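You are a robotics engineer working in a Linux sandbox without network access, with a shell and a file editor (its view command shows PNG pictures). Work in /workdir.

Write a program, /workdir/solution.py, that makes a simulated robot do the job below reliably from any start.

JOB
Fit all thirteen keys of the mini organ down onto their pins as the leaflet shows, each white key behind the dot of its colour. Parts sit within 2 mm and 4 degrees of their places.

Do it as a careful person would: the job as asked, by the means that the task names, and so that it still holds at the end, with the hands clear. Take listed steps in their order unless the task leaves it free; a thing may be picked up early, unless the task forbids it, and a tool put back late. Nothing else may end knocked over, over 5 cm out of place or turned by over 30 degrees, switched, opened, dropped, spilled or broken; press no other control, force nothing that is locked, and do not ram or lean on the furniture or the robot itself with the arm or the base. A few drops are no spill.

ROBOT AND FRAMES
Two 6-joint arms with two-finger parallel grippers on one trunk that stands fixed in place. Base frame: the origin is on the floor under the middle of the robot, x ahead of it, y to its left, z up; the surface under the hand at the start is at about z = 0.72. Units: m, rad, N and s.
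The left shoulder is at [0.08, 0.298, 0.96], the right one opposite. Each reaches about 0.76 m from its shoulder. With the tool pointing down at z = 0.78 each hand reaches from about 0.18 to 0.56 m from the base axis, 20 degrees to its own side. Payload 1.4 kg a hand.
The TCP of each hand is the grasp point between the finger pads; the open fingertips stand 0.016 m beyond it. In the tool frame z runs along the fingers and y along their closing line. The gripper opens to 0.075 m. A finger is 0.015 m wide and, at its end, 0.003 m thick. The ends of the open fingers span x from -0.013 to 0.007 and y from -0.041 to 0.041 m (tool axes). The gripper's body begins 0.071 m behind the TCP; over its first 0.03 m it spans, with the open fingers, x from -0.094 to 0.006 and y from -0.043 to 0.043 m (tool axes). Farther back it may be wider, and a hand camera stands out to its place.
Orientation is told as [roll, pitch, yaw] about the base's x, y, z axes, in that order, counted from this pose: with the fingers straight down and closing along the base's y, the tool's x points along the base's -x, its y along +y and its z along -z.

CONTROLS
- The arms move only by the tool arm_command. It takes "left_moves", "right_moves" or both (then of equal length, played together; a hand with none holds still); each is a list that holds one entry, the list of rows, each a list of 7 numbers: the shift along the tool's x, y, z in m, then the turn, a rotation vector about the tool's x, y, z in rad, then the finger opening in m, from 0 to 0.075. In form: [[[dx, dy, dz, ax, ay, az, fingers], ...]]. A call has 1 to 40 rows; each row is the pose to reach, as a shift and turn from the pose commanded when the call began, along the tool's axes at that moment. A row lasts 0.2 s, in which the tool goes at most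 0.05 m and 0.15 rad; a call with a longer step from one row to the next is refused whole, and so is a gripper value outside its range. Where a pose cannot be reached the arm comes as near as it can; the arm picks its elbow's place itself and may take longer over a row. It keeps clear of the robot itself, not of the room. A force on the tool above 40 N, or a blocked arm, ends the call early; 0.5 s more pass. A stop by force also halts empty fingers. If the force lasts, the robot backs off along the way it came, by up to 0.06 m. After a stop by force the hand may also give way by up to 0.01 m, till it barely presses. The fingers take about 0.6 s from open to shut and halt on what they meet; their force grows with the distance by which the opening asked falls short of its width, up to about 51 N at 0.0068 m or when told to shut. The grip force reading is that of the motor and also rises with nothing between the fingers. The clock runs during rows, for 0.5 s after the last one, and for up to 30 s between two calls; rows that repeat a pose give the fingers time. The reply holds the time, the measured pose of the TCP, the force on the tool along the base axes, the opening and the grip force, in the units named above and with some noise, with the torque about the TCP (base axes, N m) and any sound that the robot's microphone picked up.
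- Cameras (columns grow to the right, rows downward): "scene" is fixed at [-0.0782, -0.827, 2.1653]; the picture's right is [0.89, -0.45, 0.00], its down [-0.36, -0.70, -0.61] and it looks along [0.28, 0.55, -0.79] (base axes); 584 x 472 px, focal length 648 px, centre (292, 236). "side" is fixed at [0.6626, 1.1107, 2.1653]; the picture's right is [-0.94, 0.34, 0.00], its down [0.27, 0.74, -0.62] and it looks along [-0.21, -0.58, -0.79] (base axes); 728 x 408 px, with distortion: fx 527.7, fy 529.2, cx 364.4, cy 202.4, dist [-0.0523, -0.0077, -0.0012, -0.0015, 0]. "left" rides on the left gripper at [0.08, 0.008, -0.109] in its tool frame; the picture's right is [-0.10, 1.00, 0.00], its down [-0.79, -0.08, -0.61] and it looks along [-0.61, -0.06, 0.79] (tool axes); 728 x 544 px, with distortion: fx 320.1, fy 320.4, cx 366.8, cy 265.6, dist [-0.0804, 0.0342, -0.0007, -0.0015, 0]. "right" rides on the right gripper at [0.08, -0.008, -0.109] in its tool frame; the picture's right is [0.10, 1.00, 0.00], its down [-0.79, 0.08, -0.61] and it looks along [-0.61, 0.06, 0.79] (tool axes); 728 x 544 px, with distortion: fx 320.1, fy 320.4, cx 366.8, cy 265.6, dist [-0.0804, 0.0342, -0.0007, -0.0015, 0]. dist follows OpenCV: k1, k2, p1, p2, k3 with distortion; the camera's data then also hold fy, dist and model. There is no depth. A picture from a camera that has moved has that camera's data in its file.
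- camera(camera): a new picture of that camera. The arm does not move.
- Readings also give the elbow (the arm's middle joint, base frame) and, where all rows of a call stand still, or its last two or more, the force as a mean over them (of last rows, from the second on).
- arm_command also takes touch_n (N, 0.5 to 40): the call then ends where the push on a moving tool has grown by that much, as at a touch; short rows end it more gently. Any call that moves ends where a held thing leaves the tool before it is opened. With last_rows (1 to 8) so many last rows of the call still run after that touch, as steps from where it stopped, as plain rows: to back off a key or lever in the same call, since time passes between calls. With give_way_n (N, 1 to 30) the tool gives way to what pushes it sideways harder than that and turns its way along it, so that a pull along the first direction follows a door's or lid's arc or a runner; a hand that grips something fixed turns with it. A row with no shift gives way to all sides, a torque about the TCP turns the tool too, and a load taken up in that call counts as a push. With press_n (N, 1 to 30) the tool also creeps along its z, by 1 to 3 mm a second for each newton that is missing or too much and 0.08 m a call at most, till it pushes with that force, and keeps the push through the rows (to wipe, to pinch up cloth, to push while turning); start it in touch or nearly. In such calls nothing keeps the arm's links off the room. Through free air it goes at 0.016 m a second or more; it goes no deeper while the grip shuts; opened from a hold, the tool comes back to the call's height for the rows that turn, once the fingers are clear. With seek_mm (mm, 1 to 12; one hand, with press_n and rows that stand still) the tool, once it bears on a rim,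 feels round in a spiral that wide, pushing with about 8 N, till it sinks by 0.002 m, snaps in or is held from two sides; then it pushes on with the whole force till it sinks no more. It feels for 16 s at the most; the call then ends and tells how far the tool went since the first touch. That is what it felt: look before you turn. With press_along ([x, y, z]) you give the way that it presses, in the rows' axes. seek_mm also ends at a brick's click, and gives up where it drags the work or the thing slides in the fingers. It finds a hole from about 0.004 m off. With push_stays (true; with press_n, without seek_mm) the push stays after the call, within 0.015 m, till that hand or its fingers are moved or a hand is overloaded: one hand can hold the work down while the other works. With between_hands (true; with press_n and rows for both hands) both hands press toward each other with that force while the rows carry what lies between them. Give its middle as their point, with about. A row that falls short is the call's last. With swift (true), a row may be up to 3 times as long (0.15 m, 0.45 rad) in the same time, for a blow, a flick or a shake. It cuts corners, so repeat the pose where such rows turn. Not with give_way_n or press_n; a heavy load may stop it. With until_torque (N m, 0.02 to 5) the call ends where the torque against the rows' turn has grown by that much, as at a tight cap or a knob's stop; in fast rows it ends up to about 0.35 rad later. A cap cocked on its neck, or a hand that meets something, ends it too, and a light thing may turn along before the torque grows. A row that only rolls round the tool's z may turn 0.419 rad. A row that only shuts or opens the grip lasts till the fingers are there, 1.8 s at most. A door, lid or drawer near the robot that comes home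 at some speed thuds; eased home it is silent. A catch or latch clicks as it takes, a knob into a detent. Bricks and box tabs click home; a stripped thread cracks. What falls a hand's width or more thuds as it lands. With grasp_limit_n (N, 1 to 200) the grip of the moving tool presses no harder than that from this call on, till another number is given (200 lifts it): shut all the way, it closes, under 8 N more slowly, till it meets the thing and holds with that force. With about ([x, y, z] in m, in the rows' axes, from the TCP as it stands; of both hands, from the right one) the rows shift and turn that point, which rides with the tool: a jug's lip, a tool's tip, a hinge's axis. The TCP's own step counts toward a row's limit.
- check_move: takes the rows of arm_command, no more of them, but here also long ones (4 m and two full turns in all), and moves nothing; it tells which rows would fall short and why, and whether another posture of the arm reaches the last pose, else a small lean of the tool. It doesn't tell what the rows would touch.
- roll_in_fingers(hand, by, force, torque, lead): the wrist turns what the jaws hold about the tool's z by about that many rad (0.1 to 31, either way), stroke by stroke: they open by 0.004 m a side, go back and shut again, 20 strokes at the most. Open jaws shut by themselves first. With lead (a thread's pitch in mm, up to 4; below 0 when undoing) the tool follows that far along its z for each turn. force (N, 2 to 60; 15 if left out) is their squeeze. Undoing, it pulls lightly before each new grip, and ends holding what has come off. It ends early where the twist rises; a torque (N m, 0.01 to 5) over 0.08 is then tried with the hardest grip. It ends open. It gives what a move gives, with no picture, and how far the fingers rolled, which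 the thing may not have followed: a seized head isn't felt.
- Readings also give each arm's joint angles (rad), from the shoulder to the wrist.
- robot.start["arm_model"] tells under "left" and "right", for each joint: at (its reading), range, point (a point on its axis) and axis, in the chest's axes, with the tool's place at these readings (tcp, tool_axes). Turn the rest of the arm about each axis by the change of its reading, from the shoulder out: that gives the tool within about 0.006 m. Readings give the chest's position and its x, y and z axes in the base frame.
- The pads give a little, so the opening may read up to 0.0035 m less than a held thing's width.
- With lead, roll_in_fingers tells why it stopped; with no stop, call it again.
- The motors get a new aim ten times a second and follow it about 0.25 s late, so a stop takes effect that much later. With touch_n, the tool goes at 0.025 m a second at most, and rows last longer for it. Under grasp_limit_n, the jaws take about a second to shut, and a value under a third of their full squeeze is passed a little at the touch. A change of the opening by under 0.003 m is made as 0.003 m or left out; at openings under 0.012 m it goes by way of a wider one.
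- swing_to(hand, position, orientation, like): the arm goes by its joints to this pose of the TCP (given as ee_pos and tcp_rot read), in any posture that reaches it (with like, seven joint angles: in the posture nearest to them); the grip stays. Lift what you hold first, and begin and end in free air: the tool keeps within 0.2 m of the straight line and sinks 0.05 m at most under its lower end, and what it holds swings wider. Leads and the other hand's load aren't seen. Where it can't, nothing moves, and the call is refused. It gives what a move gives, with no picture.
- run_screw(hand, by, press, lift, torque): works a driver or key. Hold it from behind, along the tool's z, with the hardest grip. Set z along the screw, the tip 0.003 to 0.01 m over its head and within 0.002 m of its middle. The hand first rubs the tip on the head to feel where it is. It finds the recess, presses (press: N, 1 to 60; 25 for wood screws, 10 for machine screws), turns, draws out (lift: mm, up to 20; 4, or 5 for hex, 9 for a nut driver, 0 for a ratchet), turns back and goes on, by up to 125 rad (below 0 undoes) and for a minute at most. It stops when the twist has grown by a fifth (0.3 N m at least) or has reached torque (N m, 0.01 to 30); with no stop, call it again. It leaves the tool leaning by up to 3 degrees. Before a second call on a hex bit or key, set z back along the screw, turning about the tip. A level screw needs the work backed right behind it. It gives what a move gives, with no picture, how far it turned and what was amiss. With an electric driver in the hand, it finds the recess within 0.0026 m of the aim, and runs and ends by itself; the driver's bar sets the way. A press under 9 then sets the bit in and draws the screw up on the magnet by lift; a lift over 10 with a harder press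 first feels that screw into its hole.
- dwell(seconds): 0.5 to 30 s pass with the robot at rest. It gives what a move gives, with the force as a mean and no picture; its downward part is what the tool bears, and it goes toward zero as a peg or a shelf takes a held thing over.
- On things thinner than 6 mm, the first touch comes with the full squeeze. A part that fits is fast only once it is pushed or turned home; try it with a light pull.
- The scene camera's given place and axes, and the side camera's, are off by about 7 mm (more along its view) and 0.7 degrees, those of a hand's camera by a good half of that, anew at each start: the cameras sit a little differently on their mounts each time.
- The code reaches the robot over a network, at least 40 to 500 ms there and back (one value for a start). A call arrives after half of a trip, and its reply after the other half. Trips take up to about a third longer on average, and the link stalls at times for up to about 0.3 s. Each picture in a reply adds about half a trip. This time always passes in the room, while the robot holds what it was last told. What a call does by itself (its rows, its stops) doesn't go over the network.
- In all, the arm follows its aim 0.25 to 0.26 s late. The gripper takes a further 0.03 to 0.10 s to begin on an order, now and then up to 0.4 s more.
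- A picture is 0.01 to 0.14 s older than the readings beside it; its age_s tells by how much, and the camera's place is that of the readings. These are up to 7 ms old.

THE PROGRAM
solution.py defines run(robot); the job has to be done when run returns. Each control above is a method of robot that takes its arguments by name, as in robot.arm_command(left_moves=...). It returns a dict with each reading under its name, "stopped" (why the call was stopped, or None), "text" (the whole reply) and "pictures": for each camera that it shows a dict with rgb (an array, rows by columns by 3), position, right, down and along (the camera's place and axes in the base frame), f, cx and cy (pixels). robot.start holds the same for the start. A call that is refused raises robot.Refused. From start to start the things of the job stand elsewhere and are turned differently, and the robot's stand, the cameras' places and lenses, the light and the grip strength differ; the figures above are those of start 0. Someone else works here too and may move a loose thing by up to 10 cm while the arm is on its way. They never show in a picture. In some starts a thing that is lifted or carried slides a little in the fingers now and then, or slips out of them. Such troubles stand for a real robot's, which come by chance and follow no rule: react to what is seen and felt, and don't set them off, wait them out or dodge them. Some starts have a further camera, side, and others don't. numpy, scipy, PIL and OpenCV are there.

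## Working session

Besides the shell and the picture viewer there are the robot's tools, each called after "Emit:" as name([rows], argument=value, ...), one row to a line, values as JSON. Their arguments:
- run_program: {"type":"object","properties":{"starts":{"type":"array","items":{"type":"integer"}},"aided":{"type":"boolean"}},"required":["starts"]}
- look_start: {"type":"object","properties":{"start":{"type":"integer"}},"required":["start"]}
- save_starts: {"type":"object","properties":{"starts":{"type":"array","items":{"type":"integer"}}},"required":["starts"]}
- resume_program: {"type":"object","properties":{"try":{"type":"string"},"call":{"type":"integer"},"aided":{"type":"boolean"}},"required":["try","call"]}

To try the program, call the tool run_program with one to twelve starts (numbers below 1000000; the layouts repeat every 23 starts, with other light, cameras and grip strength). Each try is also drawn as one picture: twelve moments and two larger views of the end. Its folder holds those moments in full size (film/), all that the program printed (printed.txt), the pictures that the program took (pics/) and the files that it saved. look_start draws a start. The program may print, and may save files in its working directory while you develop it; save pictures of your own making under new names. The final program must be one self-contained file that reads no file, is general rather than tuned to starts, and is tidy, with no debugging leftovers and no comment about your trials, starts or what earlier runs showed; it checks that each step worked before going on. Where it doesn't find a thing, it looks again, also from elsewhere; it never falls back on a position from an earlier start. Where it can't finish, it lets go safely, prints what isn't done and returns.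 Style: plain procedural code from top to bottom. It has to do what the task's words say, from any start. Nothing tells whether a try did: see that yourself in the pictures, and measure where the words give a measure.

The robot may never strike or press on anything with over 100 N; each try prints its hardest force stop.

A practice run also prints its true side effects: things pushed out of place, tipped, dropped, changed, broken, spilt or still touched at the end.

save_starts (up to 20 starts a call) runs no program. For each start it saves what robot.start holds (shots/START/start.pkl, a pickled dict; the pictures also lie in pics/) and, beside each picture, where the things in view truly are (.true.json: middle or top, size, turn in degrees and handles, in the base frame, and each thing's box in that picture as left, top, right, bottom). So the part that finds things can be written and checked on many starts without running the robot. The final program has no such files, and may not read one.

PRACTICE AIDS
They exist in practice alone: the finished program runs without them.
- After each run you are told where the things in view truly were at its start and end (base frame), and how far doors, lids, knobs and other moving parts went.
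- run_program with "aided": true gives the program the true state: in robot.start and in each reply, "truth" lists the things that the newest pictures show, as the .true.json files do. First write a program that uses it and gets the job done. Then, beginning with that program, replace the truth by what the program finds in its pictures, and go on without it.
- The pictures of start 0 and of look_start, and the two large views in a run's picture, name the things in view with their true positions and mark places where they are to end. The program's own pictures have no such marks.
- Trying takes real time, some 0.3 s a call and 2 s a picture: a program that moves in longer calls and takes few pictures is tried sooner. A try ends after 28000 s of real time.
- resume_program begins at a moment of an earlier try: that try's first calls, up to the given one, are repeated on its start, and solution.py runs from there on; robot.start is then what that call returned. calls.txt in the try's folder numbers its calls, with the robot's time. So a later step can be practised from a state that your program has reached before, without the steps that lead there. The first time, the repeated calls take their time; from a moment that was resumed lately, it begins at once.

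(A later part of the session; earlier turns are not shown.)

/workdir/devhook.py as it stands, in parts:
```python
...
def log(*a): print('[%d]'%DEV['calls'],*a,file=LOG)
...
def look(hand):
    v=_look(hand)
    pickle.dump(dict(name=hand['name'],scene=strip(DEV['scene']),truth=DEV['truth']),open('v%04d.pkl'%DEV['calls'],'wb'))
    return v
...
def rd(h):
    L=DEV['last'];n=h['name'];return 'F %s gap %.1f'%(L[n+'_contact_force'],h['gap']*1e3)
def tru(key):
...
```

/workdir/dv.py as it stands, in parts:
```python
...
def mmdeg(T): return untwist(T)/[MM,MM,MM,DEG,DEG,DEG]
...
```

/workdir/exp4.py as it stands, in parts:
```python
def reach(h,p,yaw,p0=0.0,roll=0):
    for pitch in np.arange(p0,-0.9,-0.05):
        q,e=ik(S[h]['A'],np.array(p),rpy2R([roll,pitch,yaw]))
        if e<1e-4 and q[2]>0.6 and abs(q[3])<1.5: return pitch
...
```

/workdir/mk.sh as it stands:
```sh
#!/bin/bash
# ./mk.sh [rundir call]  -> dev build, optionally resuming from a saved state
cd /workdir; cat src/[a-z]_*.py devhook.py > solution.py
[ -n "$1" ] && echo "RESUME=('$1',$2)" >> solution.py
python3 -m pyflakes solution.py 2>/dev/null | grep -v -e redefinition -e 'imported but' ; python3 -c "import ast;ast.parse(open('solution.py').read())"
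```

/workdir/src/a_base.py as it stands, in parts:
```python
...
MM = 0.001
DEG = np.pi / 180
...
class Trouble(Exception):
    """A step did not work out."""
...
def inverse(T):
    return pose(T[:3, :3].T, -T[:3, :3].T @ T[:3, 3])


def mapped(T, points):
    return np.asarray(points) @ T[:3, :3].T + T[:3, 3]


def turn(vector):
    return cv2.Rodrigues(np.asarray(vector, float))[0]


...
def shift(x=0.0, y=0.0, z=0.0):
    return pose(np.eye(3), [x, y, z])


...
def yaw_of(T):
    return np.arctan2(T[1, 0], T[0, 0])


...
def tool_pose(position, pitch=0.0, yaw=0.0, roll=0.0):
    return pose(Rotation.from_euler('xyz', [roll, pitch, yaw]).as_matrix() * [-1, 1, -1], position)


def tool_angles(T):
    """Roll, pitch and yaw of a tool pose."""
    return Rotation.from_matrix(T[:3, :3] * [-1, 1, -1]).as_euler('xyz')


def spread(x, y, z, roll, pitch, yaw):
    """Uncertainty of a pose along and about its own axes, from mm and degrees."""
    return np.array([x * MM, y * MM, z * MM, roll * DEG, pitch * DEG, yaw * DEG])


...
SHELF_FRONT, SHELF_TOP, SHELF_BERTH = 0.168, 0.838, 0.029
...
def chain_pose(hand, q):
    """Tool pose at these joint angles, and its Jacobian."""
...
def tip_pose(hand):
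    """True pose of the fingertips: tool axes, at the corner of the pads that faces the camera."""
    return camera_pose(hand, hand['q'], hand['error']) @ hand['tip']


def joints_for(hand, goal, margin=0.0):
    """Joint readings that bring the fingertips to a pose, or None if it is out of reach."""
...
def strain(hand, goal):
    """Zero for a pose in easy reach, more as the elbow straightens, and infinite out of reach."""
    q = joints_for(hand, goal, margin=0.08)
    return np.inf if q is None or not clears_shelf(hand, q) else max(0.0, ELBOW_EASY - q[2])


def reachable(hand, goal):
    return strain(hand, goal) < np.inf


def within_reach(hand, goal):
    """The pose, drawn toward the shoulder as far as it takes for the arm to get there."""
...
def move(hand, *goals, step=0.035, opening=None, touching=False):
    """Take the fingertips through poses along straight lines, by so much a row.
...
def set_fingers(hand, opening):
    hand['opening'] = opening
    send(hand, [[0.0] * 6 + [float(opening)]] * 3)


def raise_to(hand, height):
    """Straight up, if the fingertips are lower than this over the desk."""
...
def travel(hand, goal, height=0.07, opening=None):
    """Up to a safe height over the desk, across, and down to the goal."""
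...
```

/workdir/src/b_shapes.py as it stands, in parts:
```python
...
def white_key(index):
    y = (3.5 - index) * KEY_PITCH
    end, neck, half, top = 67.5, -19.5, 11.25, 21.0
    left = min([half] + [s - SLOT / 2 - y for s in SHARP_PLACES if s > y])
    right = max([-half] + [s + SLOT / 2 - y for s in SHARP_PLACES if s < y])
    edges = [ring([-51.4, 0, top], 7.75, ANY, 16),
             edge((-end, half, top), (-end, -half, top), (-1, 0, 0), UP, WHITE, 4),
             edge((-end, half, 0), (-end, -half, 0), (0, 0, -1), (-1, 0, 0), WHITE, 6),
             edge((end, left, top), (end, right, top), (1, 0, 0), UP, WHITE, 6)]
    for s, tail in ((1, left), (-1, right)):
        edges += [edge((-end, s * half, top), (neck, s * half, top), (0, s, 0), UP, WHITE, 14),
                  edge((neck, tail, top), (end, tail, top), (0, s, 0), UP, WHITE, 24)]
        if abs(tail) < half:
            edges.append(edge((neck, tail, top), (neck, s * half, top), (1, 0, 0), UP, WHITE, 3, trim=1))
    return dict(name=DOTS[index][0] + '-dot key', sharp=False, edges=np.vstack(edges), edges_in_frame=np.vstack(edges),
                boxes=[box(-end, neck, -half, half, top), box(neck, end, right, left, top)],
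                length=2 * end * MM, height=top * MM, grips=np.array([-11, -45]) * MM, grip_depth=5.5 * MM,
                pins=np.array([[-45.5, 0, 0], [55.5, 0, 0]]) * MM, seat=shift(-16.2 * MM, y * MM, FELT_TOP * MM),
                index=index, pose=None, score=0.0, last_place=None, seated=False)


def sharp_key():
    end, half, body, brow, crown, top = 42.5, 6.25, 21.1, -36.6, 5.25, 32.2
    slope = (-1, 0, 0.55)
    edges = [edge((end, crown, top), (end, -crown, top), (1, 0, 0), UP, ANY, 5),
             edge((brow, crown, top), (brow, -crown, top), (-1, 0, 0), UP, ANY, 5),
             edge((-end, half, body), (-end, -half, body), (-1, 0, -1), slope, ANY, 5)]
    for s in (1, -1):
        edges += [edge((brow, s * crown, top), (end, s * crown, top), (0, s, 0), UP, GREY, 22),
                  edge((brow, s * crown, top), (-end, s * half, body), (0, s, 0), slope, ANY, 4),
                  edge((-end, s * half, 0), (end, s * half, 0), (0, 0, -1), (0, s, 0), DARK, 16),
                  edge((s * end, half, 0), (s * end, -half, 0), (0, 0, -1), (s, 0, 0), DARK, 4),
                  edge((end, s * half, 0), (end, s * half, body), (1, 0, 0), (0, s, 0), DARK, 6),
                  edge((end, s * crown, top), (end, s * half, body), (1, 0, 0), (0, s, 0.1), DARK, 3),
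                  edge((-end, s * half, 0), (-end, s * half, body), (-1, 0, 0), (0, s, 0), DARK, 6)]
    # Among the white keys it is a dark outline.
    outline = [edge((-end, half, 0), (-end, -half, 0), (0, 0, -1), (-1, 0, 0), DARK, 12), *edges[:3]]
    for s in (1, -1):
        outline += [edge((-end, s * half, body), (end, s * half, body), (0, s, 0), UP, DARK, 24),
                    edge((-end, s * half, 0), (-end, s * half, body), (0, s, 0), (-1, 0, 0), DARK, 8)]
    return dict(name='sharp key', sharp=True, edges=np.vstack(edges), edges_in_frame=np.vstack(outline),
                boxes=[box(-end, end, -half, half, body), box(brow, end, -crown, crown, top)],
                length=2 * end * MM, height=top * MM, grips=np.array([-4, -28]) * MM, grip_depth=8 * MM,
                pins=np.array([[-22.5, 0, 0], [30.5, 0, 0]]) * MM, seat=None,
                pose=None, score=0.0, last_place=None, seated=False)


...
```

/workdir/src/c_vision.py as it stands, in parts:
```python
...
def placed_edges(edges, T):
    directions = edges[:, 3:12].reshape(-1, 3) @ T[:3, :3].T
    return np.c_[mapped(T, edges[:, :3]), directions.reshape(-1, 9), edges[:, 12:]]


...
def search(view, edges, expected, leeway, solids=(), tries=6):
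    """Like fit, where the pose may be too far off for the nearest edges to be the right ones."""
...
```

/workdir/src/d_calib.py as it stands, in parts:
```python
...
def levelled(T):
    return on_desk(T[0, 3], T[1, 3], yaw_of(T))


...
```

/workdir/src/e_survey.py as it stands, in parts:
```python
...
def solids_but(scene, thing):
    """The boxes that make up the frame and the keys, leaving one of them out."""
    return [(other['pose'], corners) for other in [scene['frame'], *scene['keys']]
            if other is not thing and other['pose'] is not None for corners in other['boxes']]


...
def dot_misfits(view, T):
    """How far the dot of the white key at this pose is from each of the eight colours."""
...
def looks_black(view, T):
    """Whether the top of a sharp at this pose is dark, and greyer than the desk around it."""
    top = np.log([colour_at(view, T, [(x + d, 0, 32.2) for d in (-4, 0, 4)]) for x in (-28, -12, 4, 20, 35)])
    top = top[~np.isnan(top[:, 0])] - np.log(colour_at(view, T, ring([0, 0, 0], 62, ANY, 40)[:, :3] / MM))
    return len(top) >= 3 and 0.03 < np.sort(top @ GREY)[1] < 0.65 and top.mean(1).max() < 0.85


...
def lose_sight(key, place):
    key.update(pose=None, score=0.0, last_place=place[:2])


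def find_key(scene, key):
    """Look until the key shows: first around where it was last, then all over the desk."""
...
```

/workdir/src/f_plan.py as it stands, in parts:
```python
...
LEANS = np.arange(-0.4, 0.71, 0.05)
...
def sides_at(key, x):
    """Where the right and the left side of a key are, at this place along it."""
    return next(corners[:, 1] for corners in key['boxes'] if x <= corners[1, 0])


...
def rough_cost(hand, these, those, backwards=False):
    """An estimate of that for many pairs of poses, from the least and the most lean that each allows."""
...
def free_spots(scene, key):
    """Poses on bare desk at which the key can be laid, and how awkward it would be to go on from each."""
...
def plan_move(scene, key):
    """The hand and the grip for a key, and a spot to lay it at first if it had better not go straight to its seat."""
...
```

View /workdir/v/a.png

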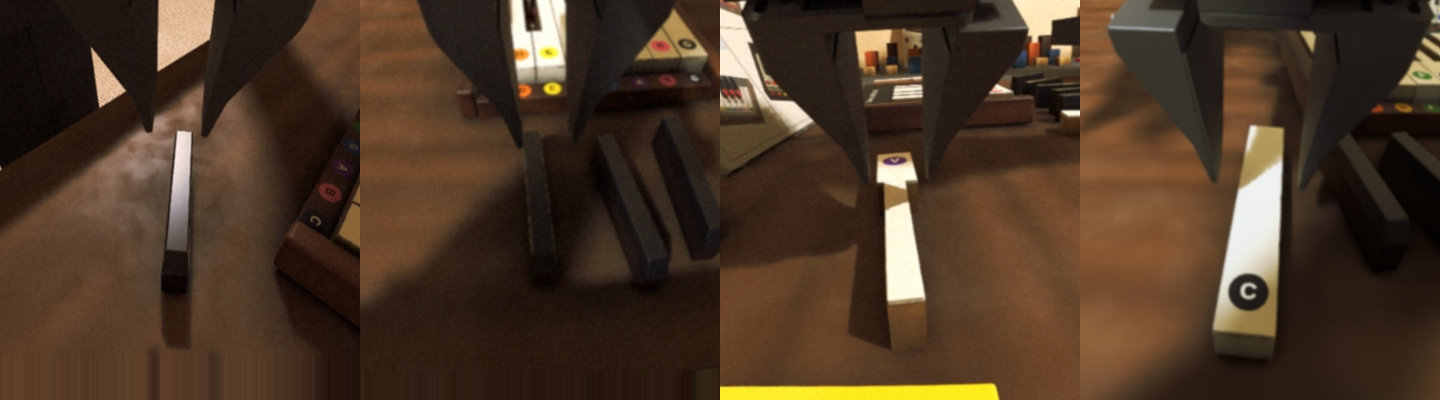

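```bash
cd /workdir && cat > st1.py <<'EOF'
import re,sys,glob,numpy as np
np.set_printoptions(precision=1,suppress=True,linewidth=200)
def parse(f):
    out=[];cur=None
    for l in open(f):
        if '=====' in l:
            m=re.search(r'===== (\S+) key (\w+) pitch (\S+) x (\S+)',l);cur=dict(name=m[1][:3],hand=m[2][0],pitch=float(m[3]),x=int(m[4]),steps=[],run=f.split('/')[1]);out.append(cur)
        m=re.search(r'\[(\d+)\] +key at \[(.*?)\] asked (\S+).*?(?:ERR \[(.*)\])?\s*$',l)
        if m: cur['steps'].append(np.r_[[float(x) for x in m[2].split()],float(m[3]),[float(x) for x in m[4].split()] if m[4] else [np.nan]*4,int(m[1])])
    return [c for c in out if c['steps']]
if __name__=='__main__':
  for f in sorted(sum([glob.glob('runs/%03d_*/log.txt'%int(r)) for r in sys.argv[1:]],[])):
    print(f.split('/')[1])
    o=[]
    for c in parse(f):
        S=np.array(c['steps']);e=np.nanmean(S[1:,7:10],0)
        o.append('%s %s%3d%s n%-2d e%4.1f %4.1f %4.1f'%(c['name'],c['hand'],-100*c['pitch'],'e' if abs(c['x'])>20 else ' ',len(S),*e))
    for i in range(0,len(o),5): print(' | '.join(o[i:i+5]))
EOF
python3 st1.py 25; python3 - <<'EOF'
import sys;sys.path.insert(0,'/workdir');import os;os.chdir('/workdir')
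from st1 import *
ok=[];bl=[]
for f in glob.glob('runs/025_*/log.txt'):
    for c in parse(f):
        S=np.array(c['steps']);T=S[:,:3]-S[:,7:10]
        for s,t in zip(S,T):
            if s[6]<13 and t[2]>s[6]+3: bl.append([*t,c['name']=='sha'])
            elif 6<t[2]<14: ok.append([*t,c['name']=='sha'])
ok=np.array(ok);bl=np.array(bl)
print('in',np.percentile(ok[:,:2],[0,10,50,90,100],axis=0).T)
from collections import Counter
print(sorted(Counter(tuple(int(round(a)) for a in b) for b in bl).items()))
EOF
```

```text
025_start1
red l  0  n5  e-1.1  0.4  1.7 | ora r 40e n8  e-0.8  0.1  0.9 | yel l  0  n5  e-0.1 -0.2  0.1 | gre r 35  n5  e-0.7  0.1  0.6 | blu r 15e n6  e-0.6 -0.1  0.5
pur l 15  n7  e-0.4 -0.2 -0.0 | pin r 10  n5  e-0.0 -0.1  0.1 | bla l 30  n5  e-0.7  0.0  0.3 | sha l  5  n6  e 0.8 -0.5 -0.6 | sha l 10  n7  e 0.8 -0.5 -0.7
sha l 15  n5  e 0.6 -0.6 -0.2 | sha l 15e n12 e 1.3 -0.1 -0.4
025_start10
red l 15e n14 e-0.8  0.1  0.9 | ora l 60e n6  e-0.0 -0.1 -0.1 | yel l 30e n9  e-0.8 -0.1  0.5 | gre r 55e n14 e-1.1 -0.3  0.5 | blu l 45e n5  e-0.5  0.1  0.4
pur l 35e n5  e-0.9  0.3  0.5 | pin r 35e n5  e-0.6 -0.1  0.6 | bla l 50e n7  e-0.8  0.1  0.4 | sha l 40  n8  e 0.2 -0.2  0.2 | sha l 35e n5  e-0.7 -0.3  0.8
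sha l 50  n6  e-1.4 -0.3  1.9 | sha l 55  n5  e-1.1 -0.1  0.8 | sha r 60  n5  e-0.6  0.2  0.8
025_start3
red l 15  n5  e-0.5  0.5  0.9 | ora r 35e n6  e-1.8 -0.1  1.2 | yel l 15e n13 e-0.8 -0.0  0.7 | gre r 20e n5  e-1.2 -0.1  1.0 | blu r 15e n5  e-0.8 -0.2  0.9
pur l 35e n5  e-1.3 -0.2  0.2 | pin r 15  n6  e-0.3 -0.2  0.3 | bla r 25  n6  e-0.4 -0.2  0.9 | sha l 30  n5  e 1.4  0.2 -0.4 | sha l 30e n6  e-0.3 -0.1  0.5
sha r 40  n6  e 0.1  0.2  0.4 | sha r 35  n8  e 0.7  0.6 -0.3 | sha r 20e n6  e 0.8  0.0 -0.3
025_start6
red l 45e n13 e-0.8  0.2  0.4 | ora r 55e n19 e-1.2 -0.1  0.5 | yel l 60e n20 e-1.8  0.1  0.9 | yel l 55e n17 e-0.9  0.1  0.5 | gre r 45e n9  e-0.7 -0.1  0.4
blu r 40e n7  e-1.0 -0.2  0.5 | pur r 35e n5  e-0.9 -0.2  0.3 | pin r 35e n10 e-0.9  0.1  0.5 | bla r 25e n7  e-0.9 -0.0  0.7 | sha l 65e n6  e-0.6 -0.4  0.8
sha r 70e n5  e 0.3  0.2  2.6 | sha r 65  n6  e-0.1  0.3  1.2 | sha r 60  n9  e 1.1 -0.3 -0.8 | sha r 55  n20 e-1.2  0.1  0.8 | sha r 50e n7  e 1.2  1.2 -0.8
in [[-2.5 -0.8  0.2  0.5  1.2]
 [-1.2 -0.6 -0.2  0.5  1.4]]
[((-1, -1, 12, 0), 1), ((0, -1, 9, 0), 1), ((0, 0, 9, 0), 1), ((0, 0, 10, 0), 4), ((0, 0, 10, 1), 1), ((0, 0, 11, 0), 3), ((0, 0, 11, 1), 2), ((0, 0, 12, 0), 5), ((0, 0, 13, 1), 1), ((0, 1, 10, 0), 1), ((0, 1, 12, 0), 3), ((1, 0, 11, 0), 1), ((1, 0, 11, 1), 1), ((1, 0, 12, 0), 1), ((1, 0, 13, 0), 1), ((1, 0, 15, 0), 1), ((1, 0, 16, 1), 1), ((1, 1, 15, 1), 1), ((2, 1, 15, 1), 1), ((2, 1, 16, 1), 1), ((3, -2, 16, 0), 1), ((3, -2, 17, 0), 1), ((3, 0, 16, 0), 3), ((3, 0, 17, 0), 1), ((3, 1, 15, 1), 2), ((3, 1, 16, 0), 3), ((3, 1, 16, 1), 2), ((4, -2, 15, 0), 2), ((4, -2, 16, 0), 3), ((4, -2, 17, 0), 1), ((4, -1, 15, 0), 4), ((4, -1, 16, 0), 2), ((4, -1, 17, 0), 2), ((4, 1, 15, 1), 1), ((4, 1, 16, 0), 1), ((4, 1, 16, 1), 2), ((4, 2, 15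, 0), 1), ((4, 2, 16, 0), 1), ((4, 2, 16, 1), 1), ((5, -2, 15, 0), 3), ((5, -2, 16, 0), 1), ((5, -1, 15, 0), 1), ((5, -1, 16, 0), 1), ((5, 1, 16, 1), 1)]
```

```bash
cd /workdir && python3 - <<'EOF'
import re,glob,numpy as np
np.set_printoptions(precision=2,suppress=True,linewidth=200)
for tag in ('frame','held'):
    A=np.array([[float(m[1]),int(m[2]),*map(float,m[3].split())] for f in glob.glob('runs/025_*/log.txt') for m in re.finditer(r'\] %s (\S+) (\d+) \[(.*?)\]'%tag,open(f).read())])
    print(tag,len(A));print(np.percentile(A,[0,1,10,50,90,99,100],axis=0))
A=np.array([[float(m[1]),int(m[2]),*map(float,m[3].split())] for f in glob.glob('runs/025_*/log.txt') for m in re.finditer(r'resight sharp key \S+ (\S+) (\d+) \[(.*?)\]',open(f).read())]);print(np.percentile(A,[0,10,50,100],axis=0))
A=np.array([[float(m[1]),int(m[2]),*map(float,m[3].split())] for f in glob.glob('runs/025_*/log.txt') for m in re.finditer(r'dot key True (\S+) (\d+) \[(.*?)\]',open(f).read())]);print(np.percentile(A,[0,10,50,100],axis=0))
A=np.array([[*map(float,m[1].split())] for f in glob.glob('runs/025_*/log.txt') for m in re.finditer(r'pressed \[(.*?)\]',open(f).read())]);print(np.percentile(A,[0,10,50,90,100],axis=0).T)
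EOF
```

```text
frame 463
[[  0.64 195.    -1.25  -1.77  -1.08  -0.49  -0.25  -0.27]
 [  0.67 208.58  -0.9   -1.28  -0.86  -0.17  -0.15  -0.18]
 [  0.73 254.    -0.4   -0.56  -0.42  -0.05  -0.05  -0.08]
 [  0.81 538.    -0.02  -0.02  -0.03   0.     0.     0.  ]
 [  0.88 713.     0.4    0.58   0.49   0.05   0.05   0.08]
 [  0.94 813.12   1.02   1.39   1.13   0.16   0.11   0.17]
 [  0.95 850.     1.17   1.81   1.36   0.3    0.21   0.28]]
held 301
[[ 0.57 32.   -2.63 -0.37 -3.22 -0.75 -2.15 -0.62]
 [ 0.62 38.   -2.19 -0.27 -0.77 -0.41 -1.38 -0.48]
 [ 0.78 59.   -0.58 -0.14 -0.15 -0.1  -0.58 -0.18]
 [ 0.91 74.   -0.07  0.    0.1   0.   -0.03  0.  ]
 [ 0.99 88.    0.23  0.18  0.64  0.05  0.29  0.14]
 [ 1.   96.    0.91  0.38  1.5   0.42  1.46  0.27]
 [ 1.   96.    1.83  0.49  1.71  0.78  1.77  0.51]]
[[ 0.53 39.   -1.4  -2.42 -2.38 -0.06 -0.46 -1.3 ]
 [ 0.57 41.   -0.91 -0.88 -1.33 -0.04 -0.22 -0.33]
 [ 0.62 45.    0.17  0.08 -0.2   0.    0.01  0.07]
 [ 0.82 60.    2.93  2.2   5.65  0.04  0.34  0.65]]
[[  0.95  90.    -3.23  -1.84  -0.86  -0.06  -0.43  -0.37]
 [  0.97 107.    -0.94  -0.79  -0.38  -0.02  -0.09  -0.15]
 [  1.   111.    -0.29  -0.03   0.07   0.     0.     0.02]
 [  1.   114.     4.14   1.64   2.38   0.07   0.39   0.37]]
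[[-0.75 -0.41  1.13  2.6   4.35]
 [-2.43 -1.88 -0.41  1.15  4.15]
 [-0.45 -0.32  0.09  0.33  0.6 ]]
```

```bash
cd /workdir && cat > src/g_work.py <<'EOF'


# ---------------------------------------------------------------- handling keys

CARRY_HEIGHT = 0.08
SLID = spread(2.5, 0.4, 1.2, 0.8, 2, 0.4)
NUDGED = spread(0.8, 0.3, 0.8, 0.3, 1.2, 0.3)
# Aims beside a key's seat, tried in turn. The first is a little forward, since the back panel is close.
AIMS = np.array([(-1.5, 0), (-2.5, 0), (-0.5, 0), (-1.5, -1), (-1.5, 1), (-3.5, 0)]) * MM


def settle(hand, goal, tolerance, tries=7):
    """Repeat a move until the readings show that the arm is there, to so many mm along the goal's axes."""
    for attempt in range(tries):
        move(hand, goal, step=3 * MM)
        miss = turn([0, 0, -tool_angles(goal)[2]]) @ (tip_pose(hand)[:3, 3] - goal[:3, 3])
        if np.all(np.abs(miss) < np.array(tolerance) * MM * 1.1 ** attempt):
            return


def is_holding(hand):
    return hand['key'] is not None and hand['gap'] > 6 * MM


def resight(scene, hand, key, leeway):
    """Make sure that the key still lies where it was seen, and measure its pose from here."""
    view = look(hand)
    result = search(view, key['edges'], key['pose'], leeway, solids_but(scene, key))
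    if key['sharp']:
        found = result['support'] > (0.42 if looks_black(view, result['pose']) else 0.52)
    else:
        misfits = dot_misfits(view, result['pose'])
        log('dot', key['index'], misfits)
        found = result['support'] > 0.7 and not misfits[key['index']] > 0.15 + 2 * misfits.min()
    log('resight', key['name'], found, '%.2f %d' % (result['support'], result['count']), mmdeg(inverse(key['pose']) @ result['pose']))
    if not found or result['count'] < 25:
        lose_sight(key, key['pose'][:3, 3])
        raise Trouble(f'the {key["name"]} is not where it was')
    key['pose'] = result['pose']


def watch_held(hand, view, edges, leeway, tries):
    """How the key sits in the fingers, as the picture shows it."""
    tip = view['pose'] @ hand['tip']
    expected = tip @ inverse(hand['grip'])
    result = search(view, edges, expected, leeway, tries=tries)
    log('held', '%.2f %d' % (result['support'], result['count']), mmdeg(inverse(expected) @ result['pose']))
    return inverse(result['pose']) @ tip


def watch_frame(scene, view):
    """Measure where the frame is as this camera sees it, along with the keys that are in it."""
    frame, seated = scene['frame'], [key for key in scene['keys'] if key['seated']]
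    edges = np.vstack([frame['edges']] + [placed_edges(key['edges_in_frame'], key['seat']) for key in seated])
    result = search(view, edges, frame['pose'], spread(2, 2.5, 1.5, 0.3, 0.3, 0.4), solids_but(scene, frame), tries=2)
    log('frame', '%.2f %d' % (result['support'], result['count']), mmdeg(inverse(frame['pose']) @ result['pose']))
    if result['support'] < 0.5:
        raise Trouble('the key frame is not where it was')
    frame['pose'] = result['pose']
    for key in seated:
        key['pose'] = frame['pose'] @ key['seat']


def peering(hand, goal):
    """The pose, leaning inward as far as it takes for the camera to see past the shelf."""
    roll, pitch, yaw = tool_angles(goal)
    for lean in np.arange(pitch, 0.5, 0.05):
        leaning = tool_pose(goal[:3, 3], lean, yaw, roll)
        q = joints_for(hand, leaning)
        if q is None:
            break
        goal = leaning
        if mapped(chain_pose(hand, q)[0], hand['mount'][:3, 3])[0] > SHELF_FRONT + 14 * MM:
            break
    return goal


def pick(scene, hand, key, grip):
    """Look at the key from ever nearer, take it and lift it."""
    width, depth = np.ptp(sides_at(key, grip[0, 3])), key['grip_depth']

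    def over(height):
        return within_reach(hand, shift(z=height) @ key['pose'] @ grip)

    travel(hand, peering(hand, over(0.05)), opening=width + (10 if key['sharp'] else 14) * MM)
    resight(scene, hand, key, spread(5, 5, 2, 0.4, 0.4, 4))
    move(hand, peering(hand, over(depth + 12 * MM)), step=0.01)
    resight(scene, hand, key, spread(2, 2, 1, 0.2, 0.2, 1.5))
    settle(hand, over(depth + 3 * MM), (3, 1.8, 3))
    settle(hand, over(0), (3, 2.5, 1.2))
    taken = inverse(key['pose']) @ tip_pose(hand)
    log('at grip', mmdeg(taken @ inverse(grip)))
    if taken[2, 3] > grip[2, 3] + 2.5 * MM:
        raise Trouble(f'the fingers do not get down beside the {key["name"]}')
    set_fingers(hand, 0.0)
    log('shut', rd(hand))
    if not -3.5 * MM < hand['gap'] - width < 2 * MM:
        set_fingers(hand, width + 12 * MM)
        lose_sight(key, key['pose'][:3, 3])
        raise Trouble(f'the fingers missed the {key["name"]}')
    hand['key'], hand['grip'] = key, shift(taken[0, 3] - grip[0, 3], 0, taken[2, 3] - grip[2, 3]) @ grip
    raise_to(hand, CARRY_HEIGHT)


def let_go(hand, room):
    key, hand['key'] = hand['key'], None
    key['pose'] = tip_pose(hand) @ inverse(hand['grip'])
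    set_fingers(hand, hand['gap'] + room)


def lay_down(hand, spot):
    key = hand['key']
    travel(hand, shift(z=0.04) @ spot @ hand['grip'], CARRY_HEIGHT)
    hand['grip'] = watch_held(hand, look(hand), key['edges'], SLID, tries=4)
    move(hand, shift(z=8 * MM) @ spot @ hand['grip'], step=8 * MM)
    move(hand, shift(z=-4 * MM) @ spot @ hand['grip'], step=2 * MM, touching=True)
    let_go(hand, 11 * MM)
    log('laid', mmdeg(inverse(spot) @ key['pose']))
    key['pose'] = levelled(key['pose'])
    raise_to(hand, 0.06)


def lower_onto_pins(scene, hand):
    """Lower the held key by small steps, steering by the camera, until both pins are well inside it."""
    key, frame = hand['key'], scene['frame']
    # A sharp is first held over the fronts of the white keys, against which it shows well.
    forward = (22 - 30 * tool_angles(hand['grip'])[1]) * MM if key['sharp'] else 0
    travel(hand, frame['pose'] @ shift(-forward, 0, 40 * MM) @ key['seat'] @ hand['grip'], CARRY_HEIGHT)
    view = look(hand)
    grip = hand['grip'] = watch_held(hand, view, key['edges_in_frame'], SLID, tries=4)
    aims, asked, stalls = list(AIMS), 40 * MM, 0
    for _ in range(36):
        if not is_holding(hand):
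            raise Trouble(f'the {key["name"]} slipped out')
        key['pose'] = view['pose'] @ hand['tip'] @ inverse(grip)
        watch_frame(scene, view)
        offset = inverse(frame['pose'] @ key['seat']) @ key['pose']
        holes = mapped(offset, key['pins']) - key['pins']
        height, aside = holes[:, 2].max(), np.abs(holes[:, :2] - aims[0]).max()
        log('    key at', mmdeg(offset), 'asked %.1f' % (asked * 1e3), rd(hand), tru(key))
        stalls = stalls + 1 if asked < 24 * MM and height > asked + 3.5 * MM else 0
        if height < 10 * MM or (stalls > 1 and height < 13 * MM):
            return
        blocked = stalls > 1 or (stalls == 1 and height > 14 * MM and aside > 2 * MM)
        if blocked:
            aims.pop(0)
            if not aims:
                break
        if blocked or height > 30 * MM or (height > 22.5 * MM and aside > 1.4 * MM):
            heights = [max(height, 26 * MM), 26 * MM]
        else:
            heights = [height + 0.5 * MM, height - 7 * MM]
        asked = heights[-1]
        aim = aims[0] if height > 13 * MM else holes[:, :2].mean(0)
        goals = [within_reach(hand, frame['pose'] @ shift(*aim, z) @ key['seat'] @ grip) for z in heights]
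        move(hand, *goals, step=(4 if height > 30 * MM else 1.7) * MM, touching=asked < 24 * MM or blocked)
        view = look(hand)
        if not key['sharp']:
            grip = watch_held(hand, view, key['edges'], NUDGED, tries=1)
    raise Trouble(f'the {key["name"]} does not go onto its pins')


def pressing_pose(hand, frame, key):
    """Where the fingertips touch a seated key, in the frame: as near to the middle of its pins as they reach."""
    for x in key['pins'][:, 0].mean() - np.arange(0, 0.05, 0.01):
        for lean in LEANS[LEANS > 0.09]:
            touch = key['seat'] @ tool_pose([x, sides_at(key, x).mean(), key['height']], -lean)
            if all(strain(hand, shift(z=z) @ frame['pose'] @ touch) < 0.2 for z in (-0.012, 0.018)):
                return touch
    return key['seat'] @ tool_pose([*hand['grip'][:2, 3], key['height']], tool_angles(hand['grip'])[1])


def press_home(scene, hand, key):
    """Press on the key with the shut fingers; where they come to rest tells whether it is down."""
    frame = scene['frame']
    touch = pressing_pose(hand, frame, key)
    move(hand, within_reach(hand, shift(z=key['grip_depth'] + 8 * MM) @ tip_pose(hand)), step=6 * MM)
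    set_fingers(hand, 0.0)
    move(hand, within_reach(hand, shift(z=20 * MM) @ frame['pose'] @ touch), step=0.015)
    settle(hand, within_reach(hand, shift(z=7 * MM) @ frame['pose'] @ touch), (4, 2, 4), tries=3)
    for push in (6 * MM, 12 * MM, 20 * MM):
        move(hand, within_reach(hand, shift(z=-push) @ frame['pose'] @ touch), step=2 * MM, touching=True)
        key['pose'] = frame['pose'] @ key['seat']
        watch_frame(scene, look(hand))
        rest = (inverse(frame['pose']) @ tip_pose(hand))[:3, 3] - touch[:3, 3]
        log('pressed', rest * 1e3, rd(hand))
        if rest[2] < 1.3 * MM:
            break
    raise_to(hand, 0.075)
    if not -2.5 * MM < rest[2] < 1.3 * MM:
        raise Trouble(f'the {key["name"]} is not down on its pins')
    key['seated'] = True


def put_aside(scene, hand):
    """Lay the held key on the nearest bare spot that this grip can reach."""
    key = hand['key']
    spots, costs = free_spots(scene, key)
    costs += rough_cost(hand, spots, spots, hand['grip'][0, 0] > 0)
    for spot in spots[np.argsort(costs)[:3000:5]]:
        if all(reachable(hand, shift(z=height) @ spot @ hand['grip']) for height in (0, 0.04)):
            return lay_down(hand, spot)
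    raise Trouble(f'there is no room to lay down the {key["name"]}')


def recover(scene, hand):
    """After a failed step, get the hand up and empty."""
    look(hand)
    if hand['key'] is not None and not is_holding(hand):
        lose_sight(hand['key'], tip_pose(hand)[:3, 3])
        hand['key'] = None
    raise_to(hand, CARRY_HEIGHT)
    look(hand)
    if hand['key'] is not None:
        put_aside(scene, hand)


def fit_key(scene, key):
    """Bring one key to its seat, going back as far as it takes whenever a step fails."""
    for _ in range(6):
        if key['pose'] is None:
            find_key(scene, key)
        hand, grip, spot = plan_move(scene, key)
        log('=====', key['name'], hand['name'], 'pitch %.2f x %d' % (tool_angles(grip)[1], grip[0, 3] * 1e3), 'back' * int(grip[0, 0] > 0), '' if spot is None else ('->', spot[:2, 3], int(yaw_of(spot) / DEG)))
        try:
            pick(scene, hand, key, grip)
            if spot is not None:
                lay_down(hand, spot)
                continue
            lower_onto_pins(scene, hand)
            let_go(hand, 6.5 * MM)
            press_home(scene, hand, key)
            return
        except Trouble as trouble:
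            log('TROUBLE', trouble)
            recover(scene, hand)
    raise Trouble(f'the {key["name"]} is not in its place')
EOF
python3 - <<'EOF'
p='/workdir/src/b_shapes.py';s=open(p).read()
s=s.replace("grip_depth=5.5 * MM","grip_depth=7 * MM").replace("grip_depth=8 * MM","grip_depth=12 * MM")
open(p,'w').write(s)
EOF
./mk.sh
```

```text
(no output)
```

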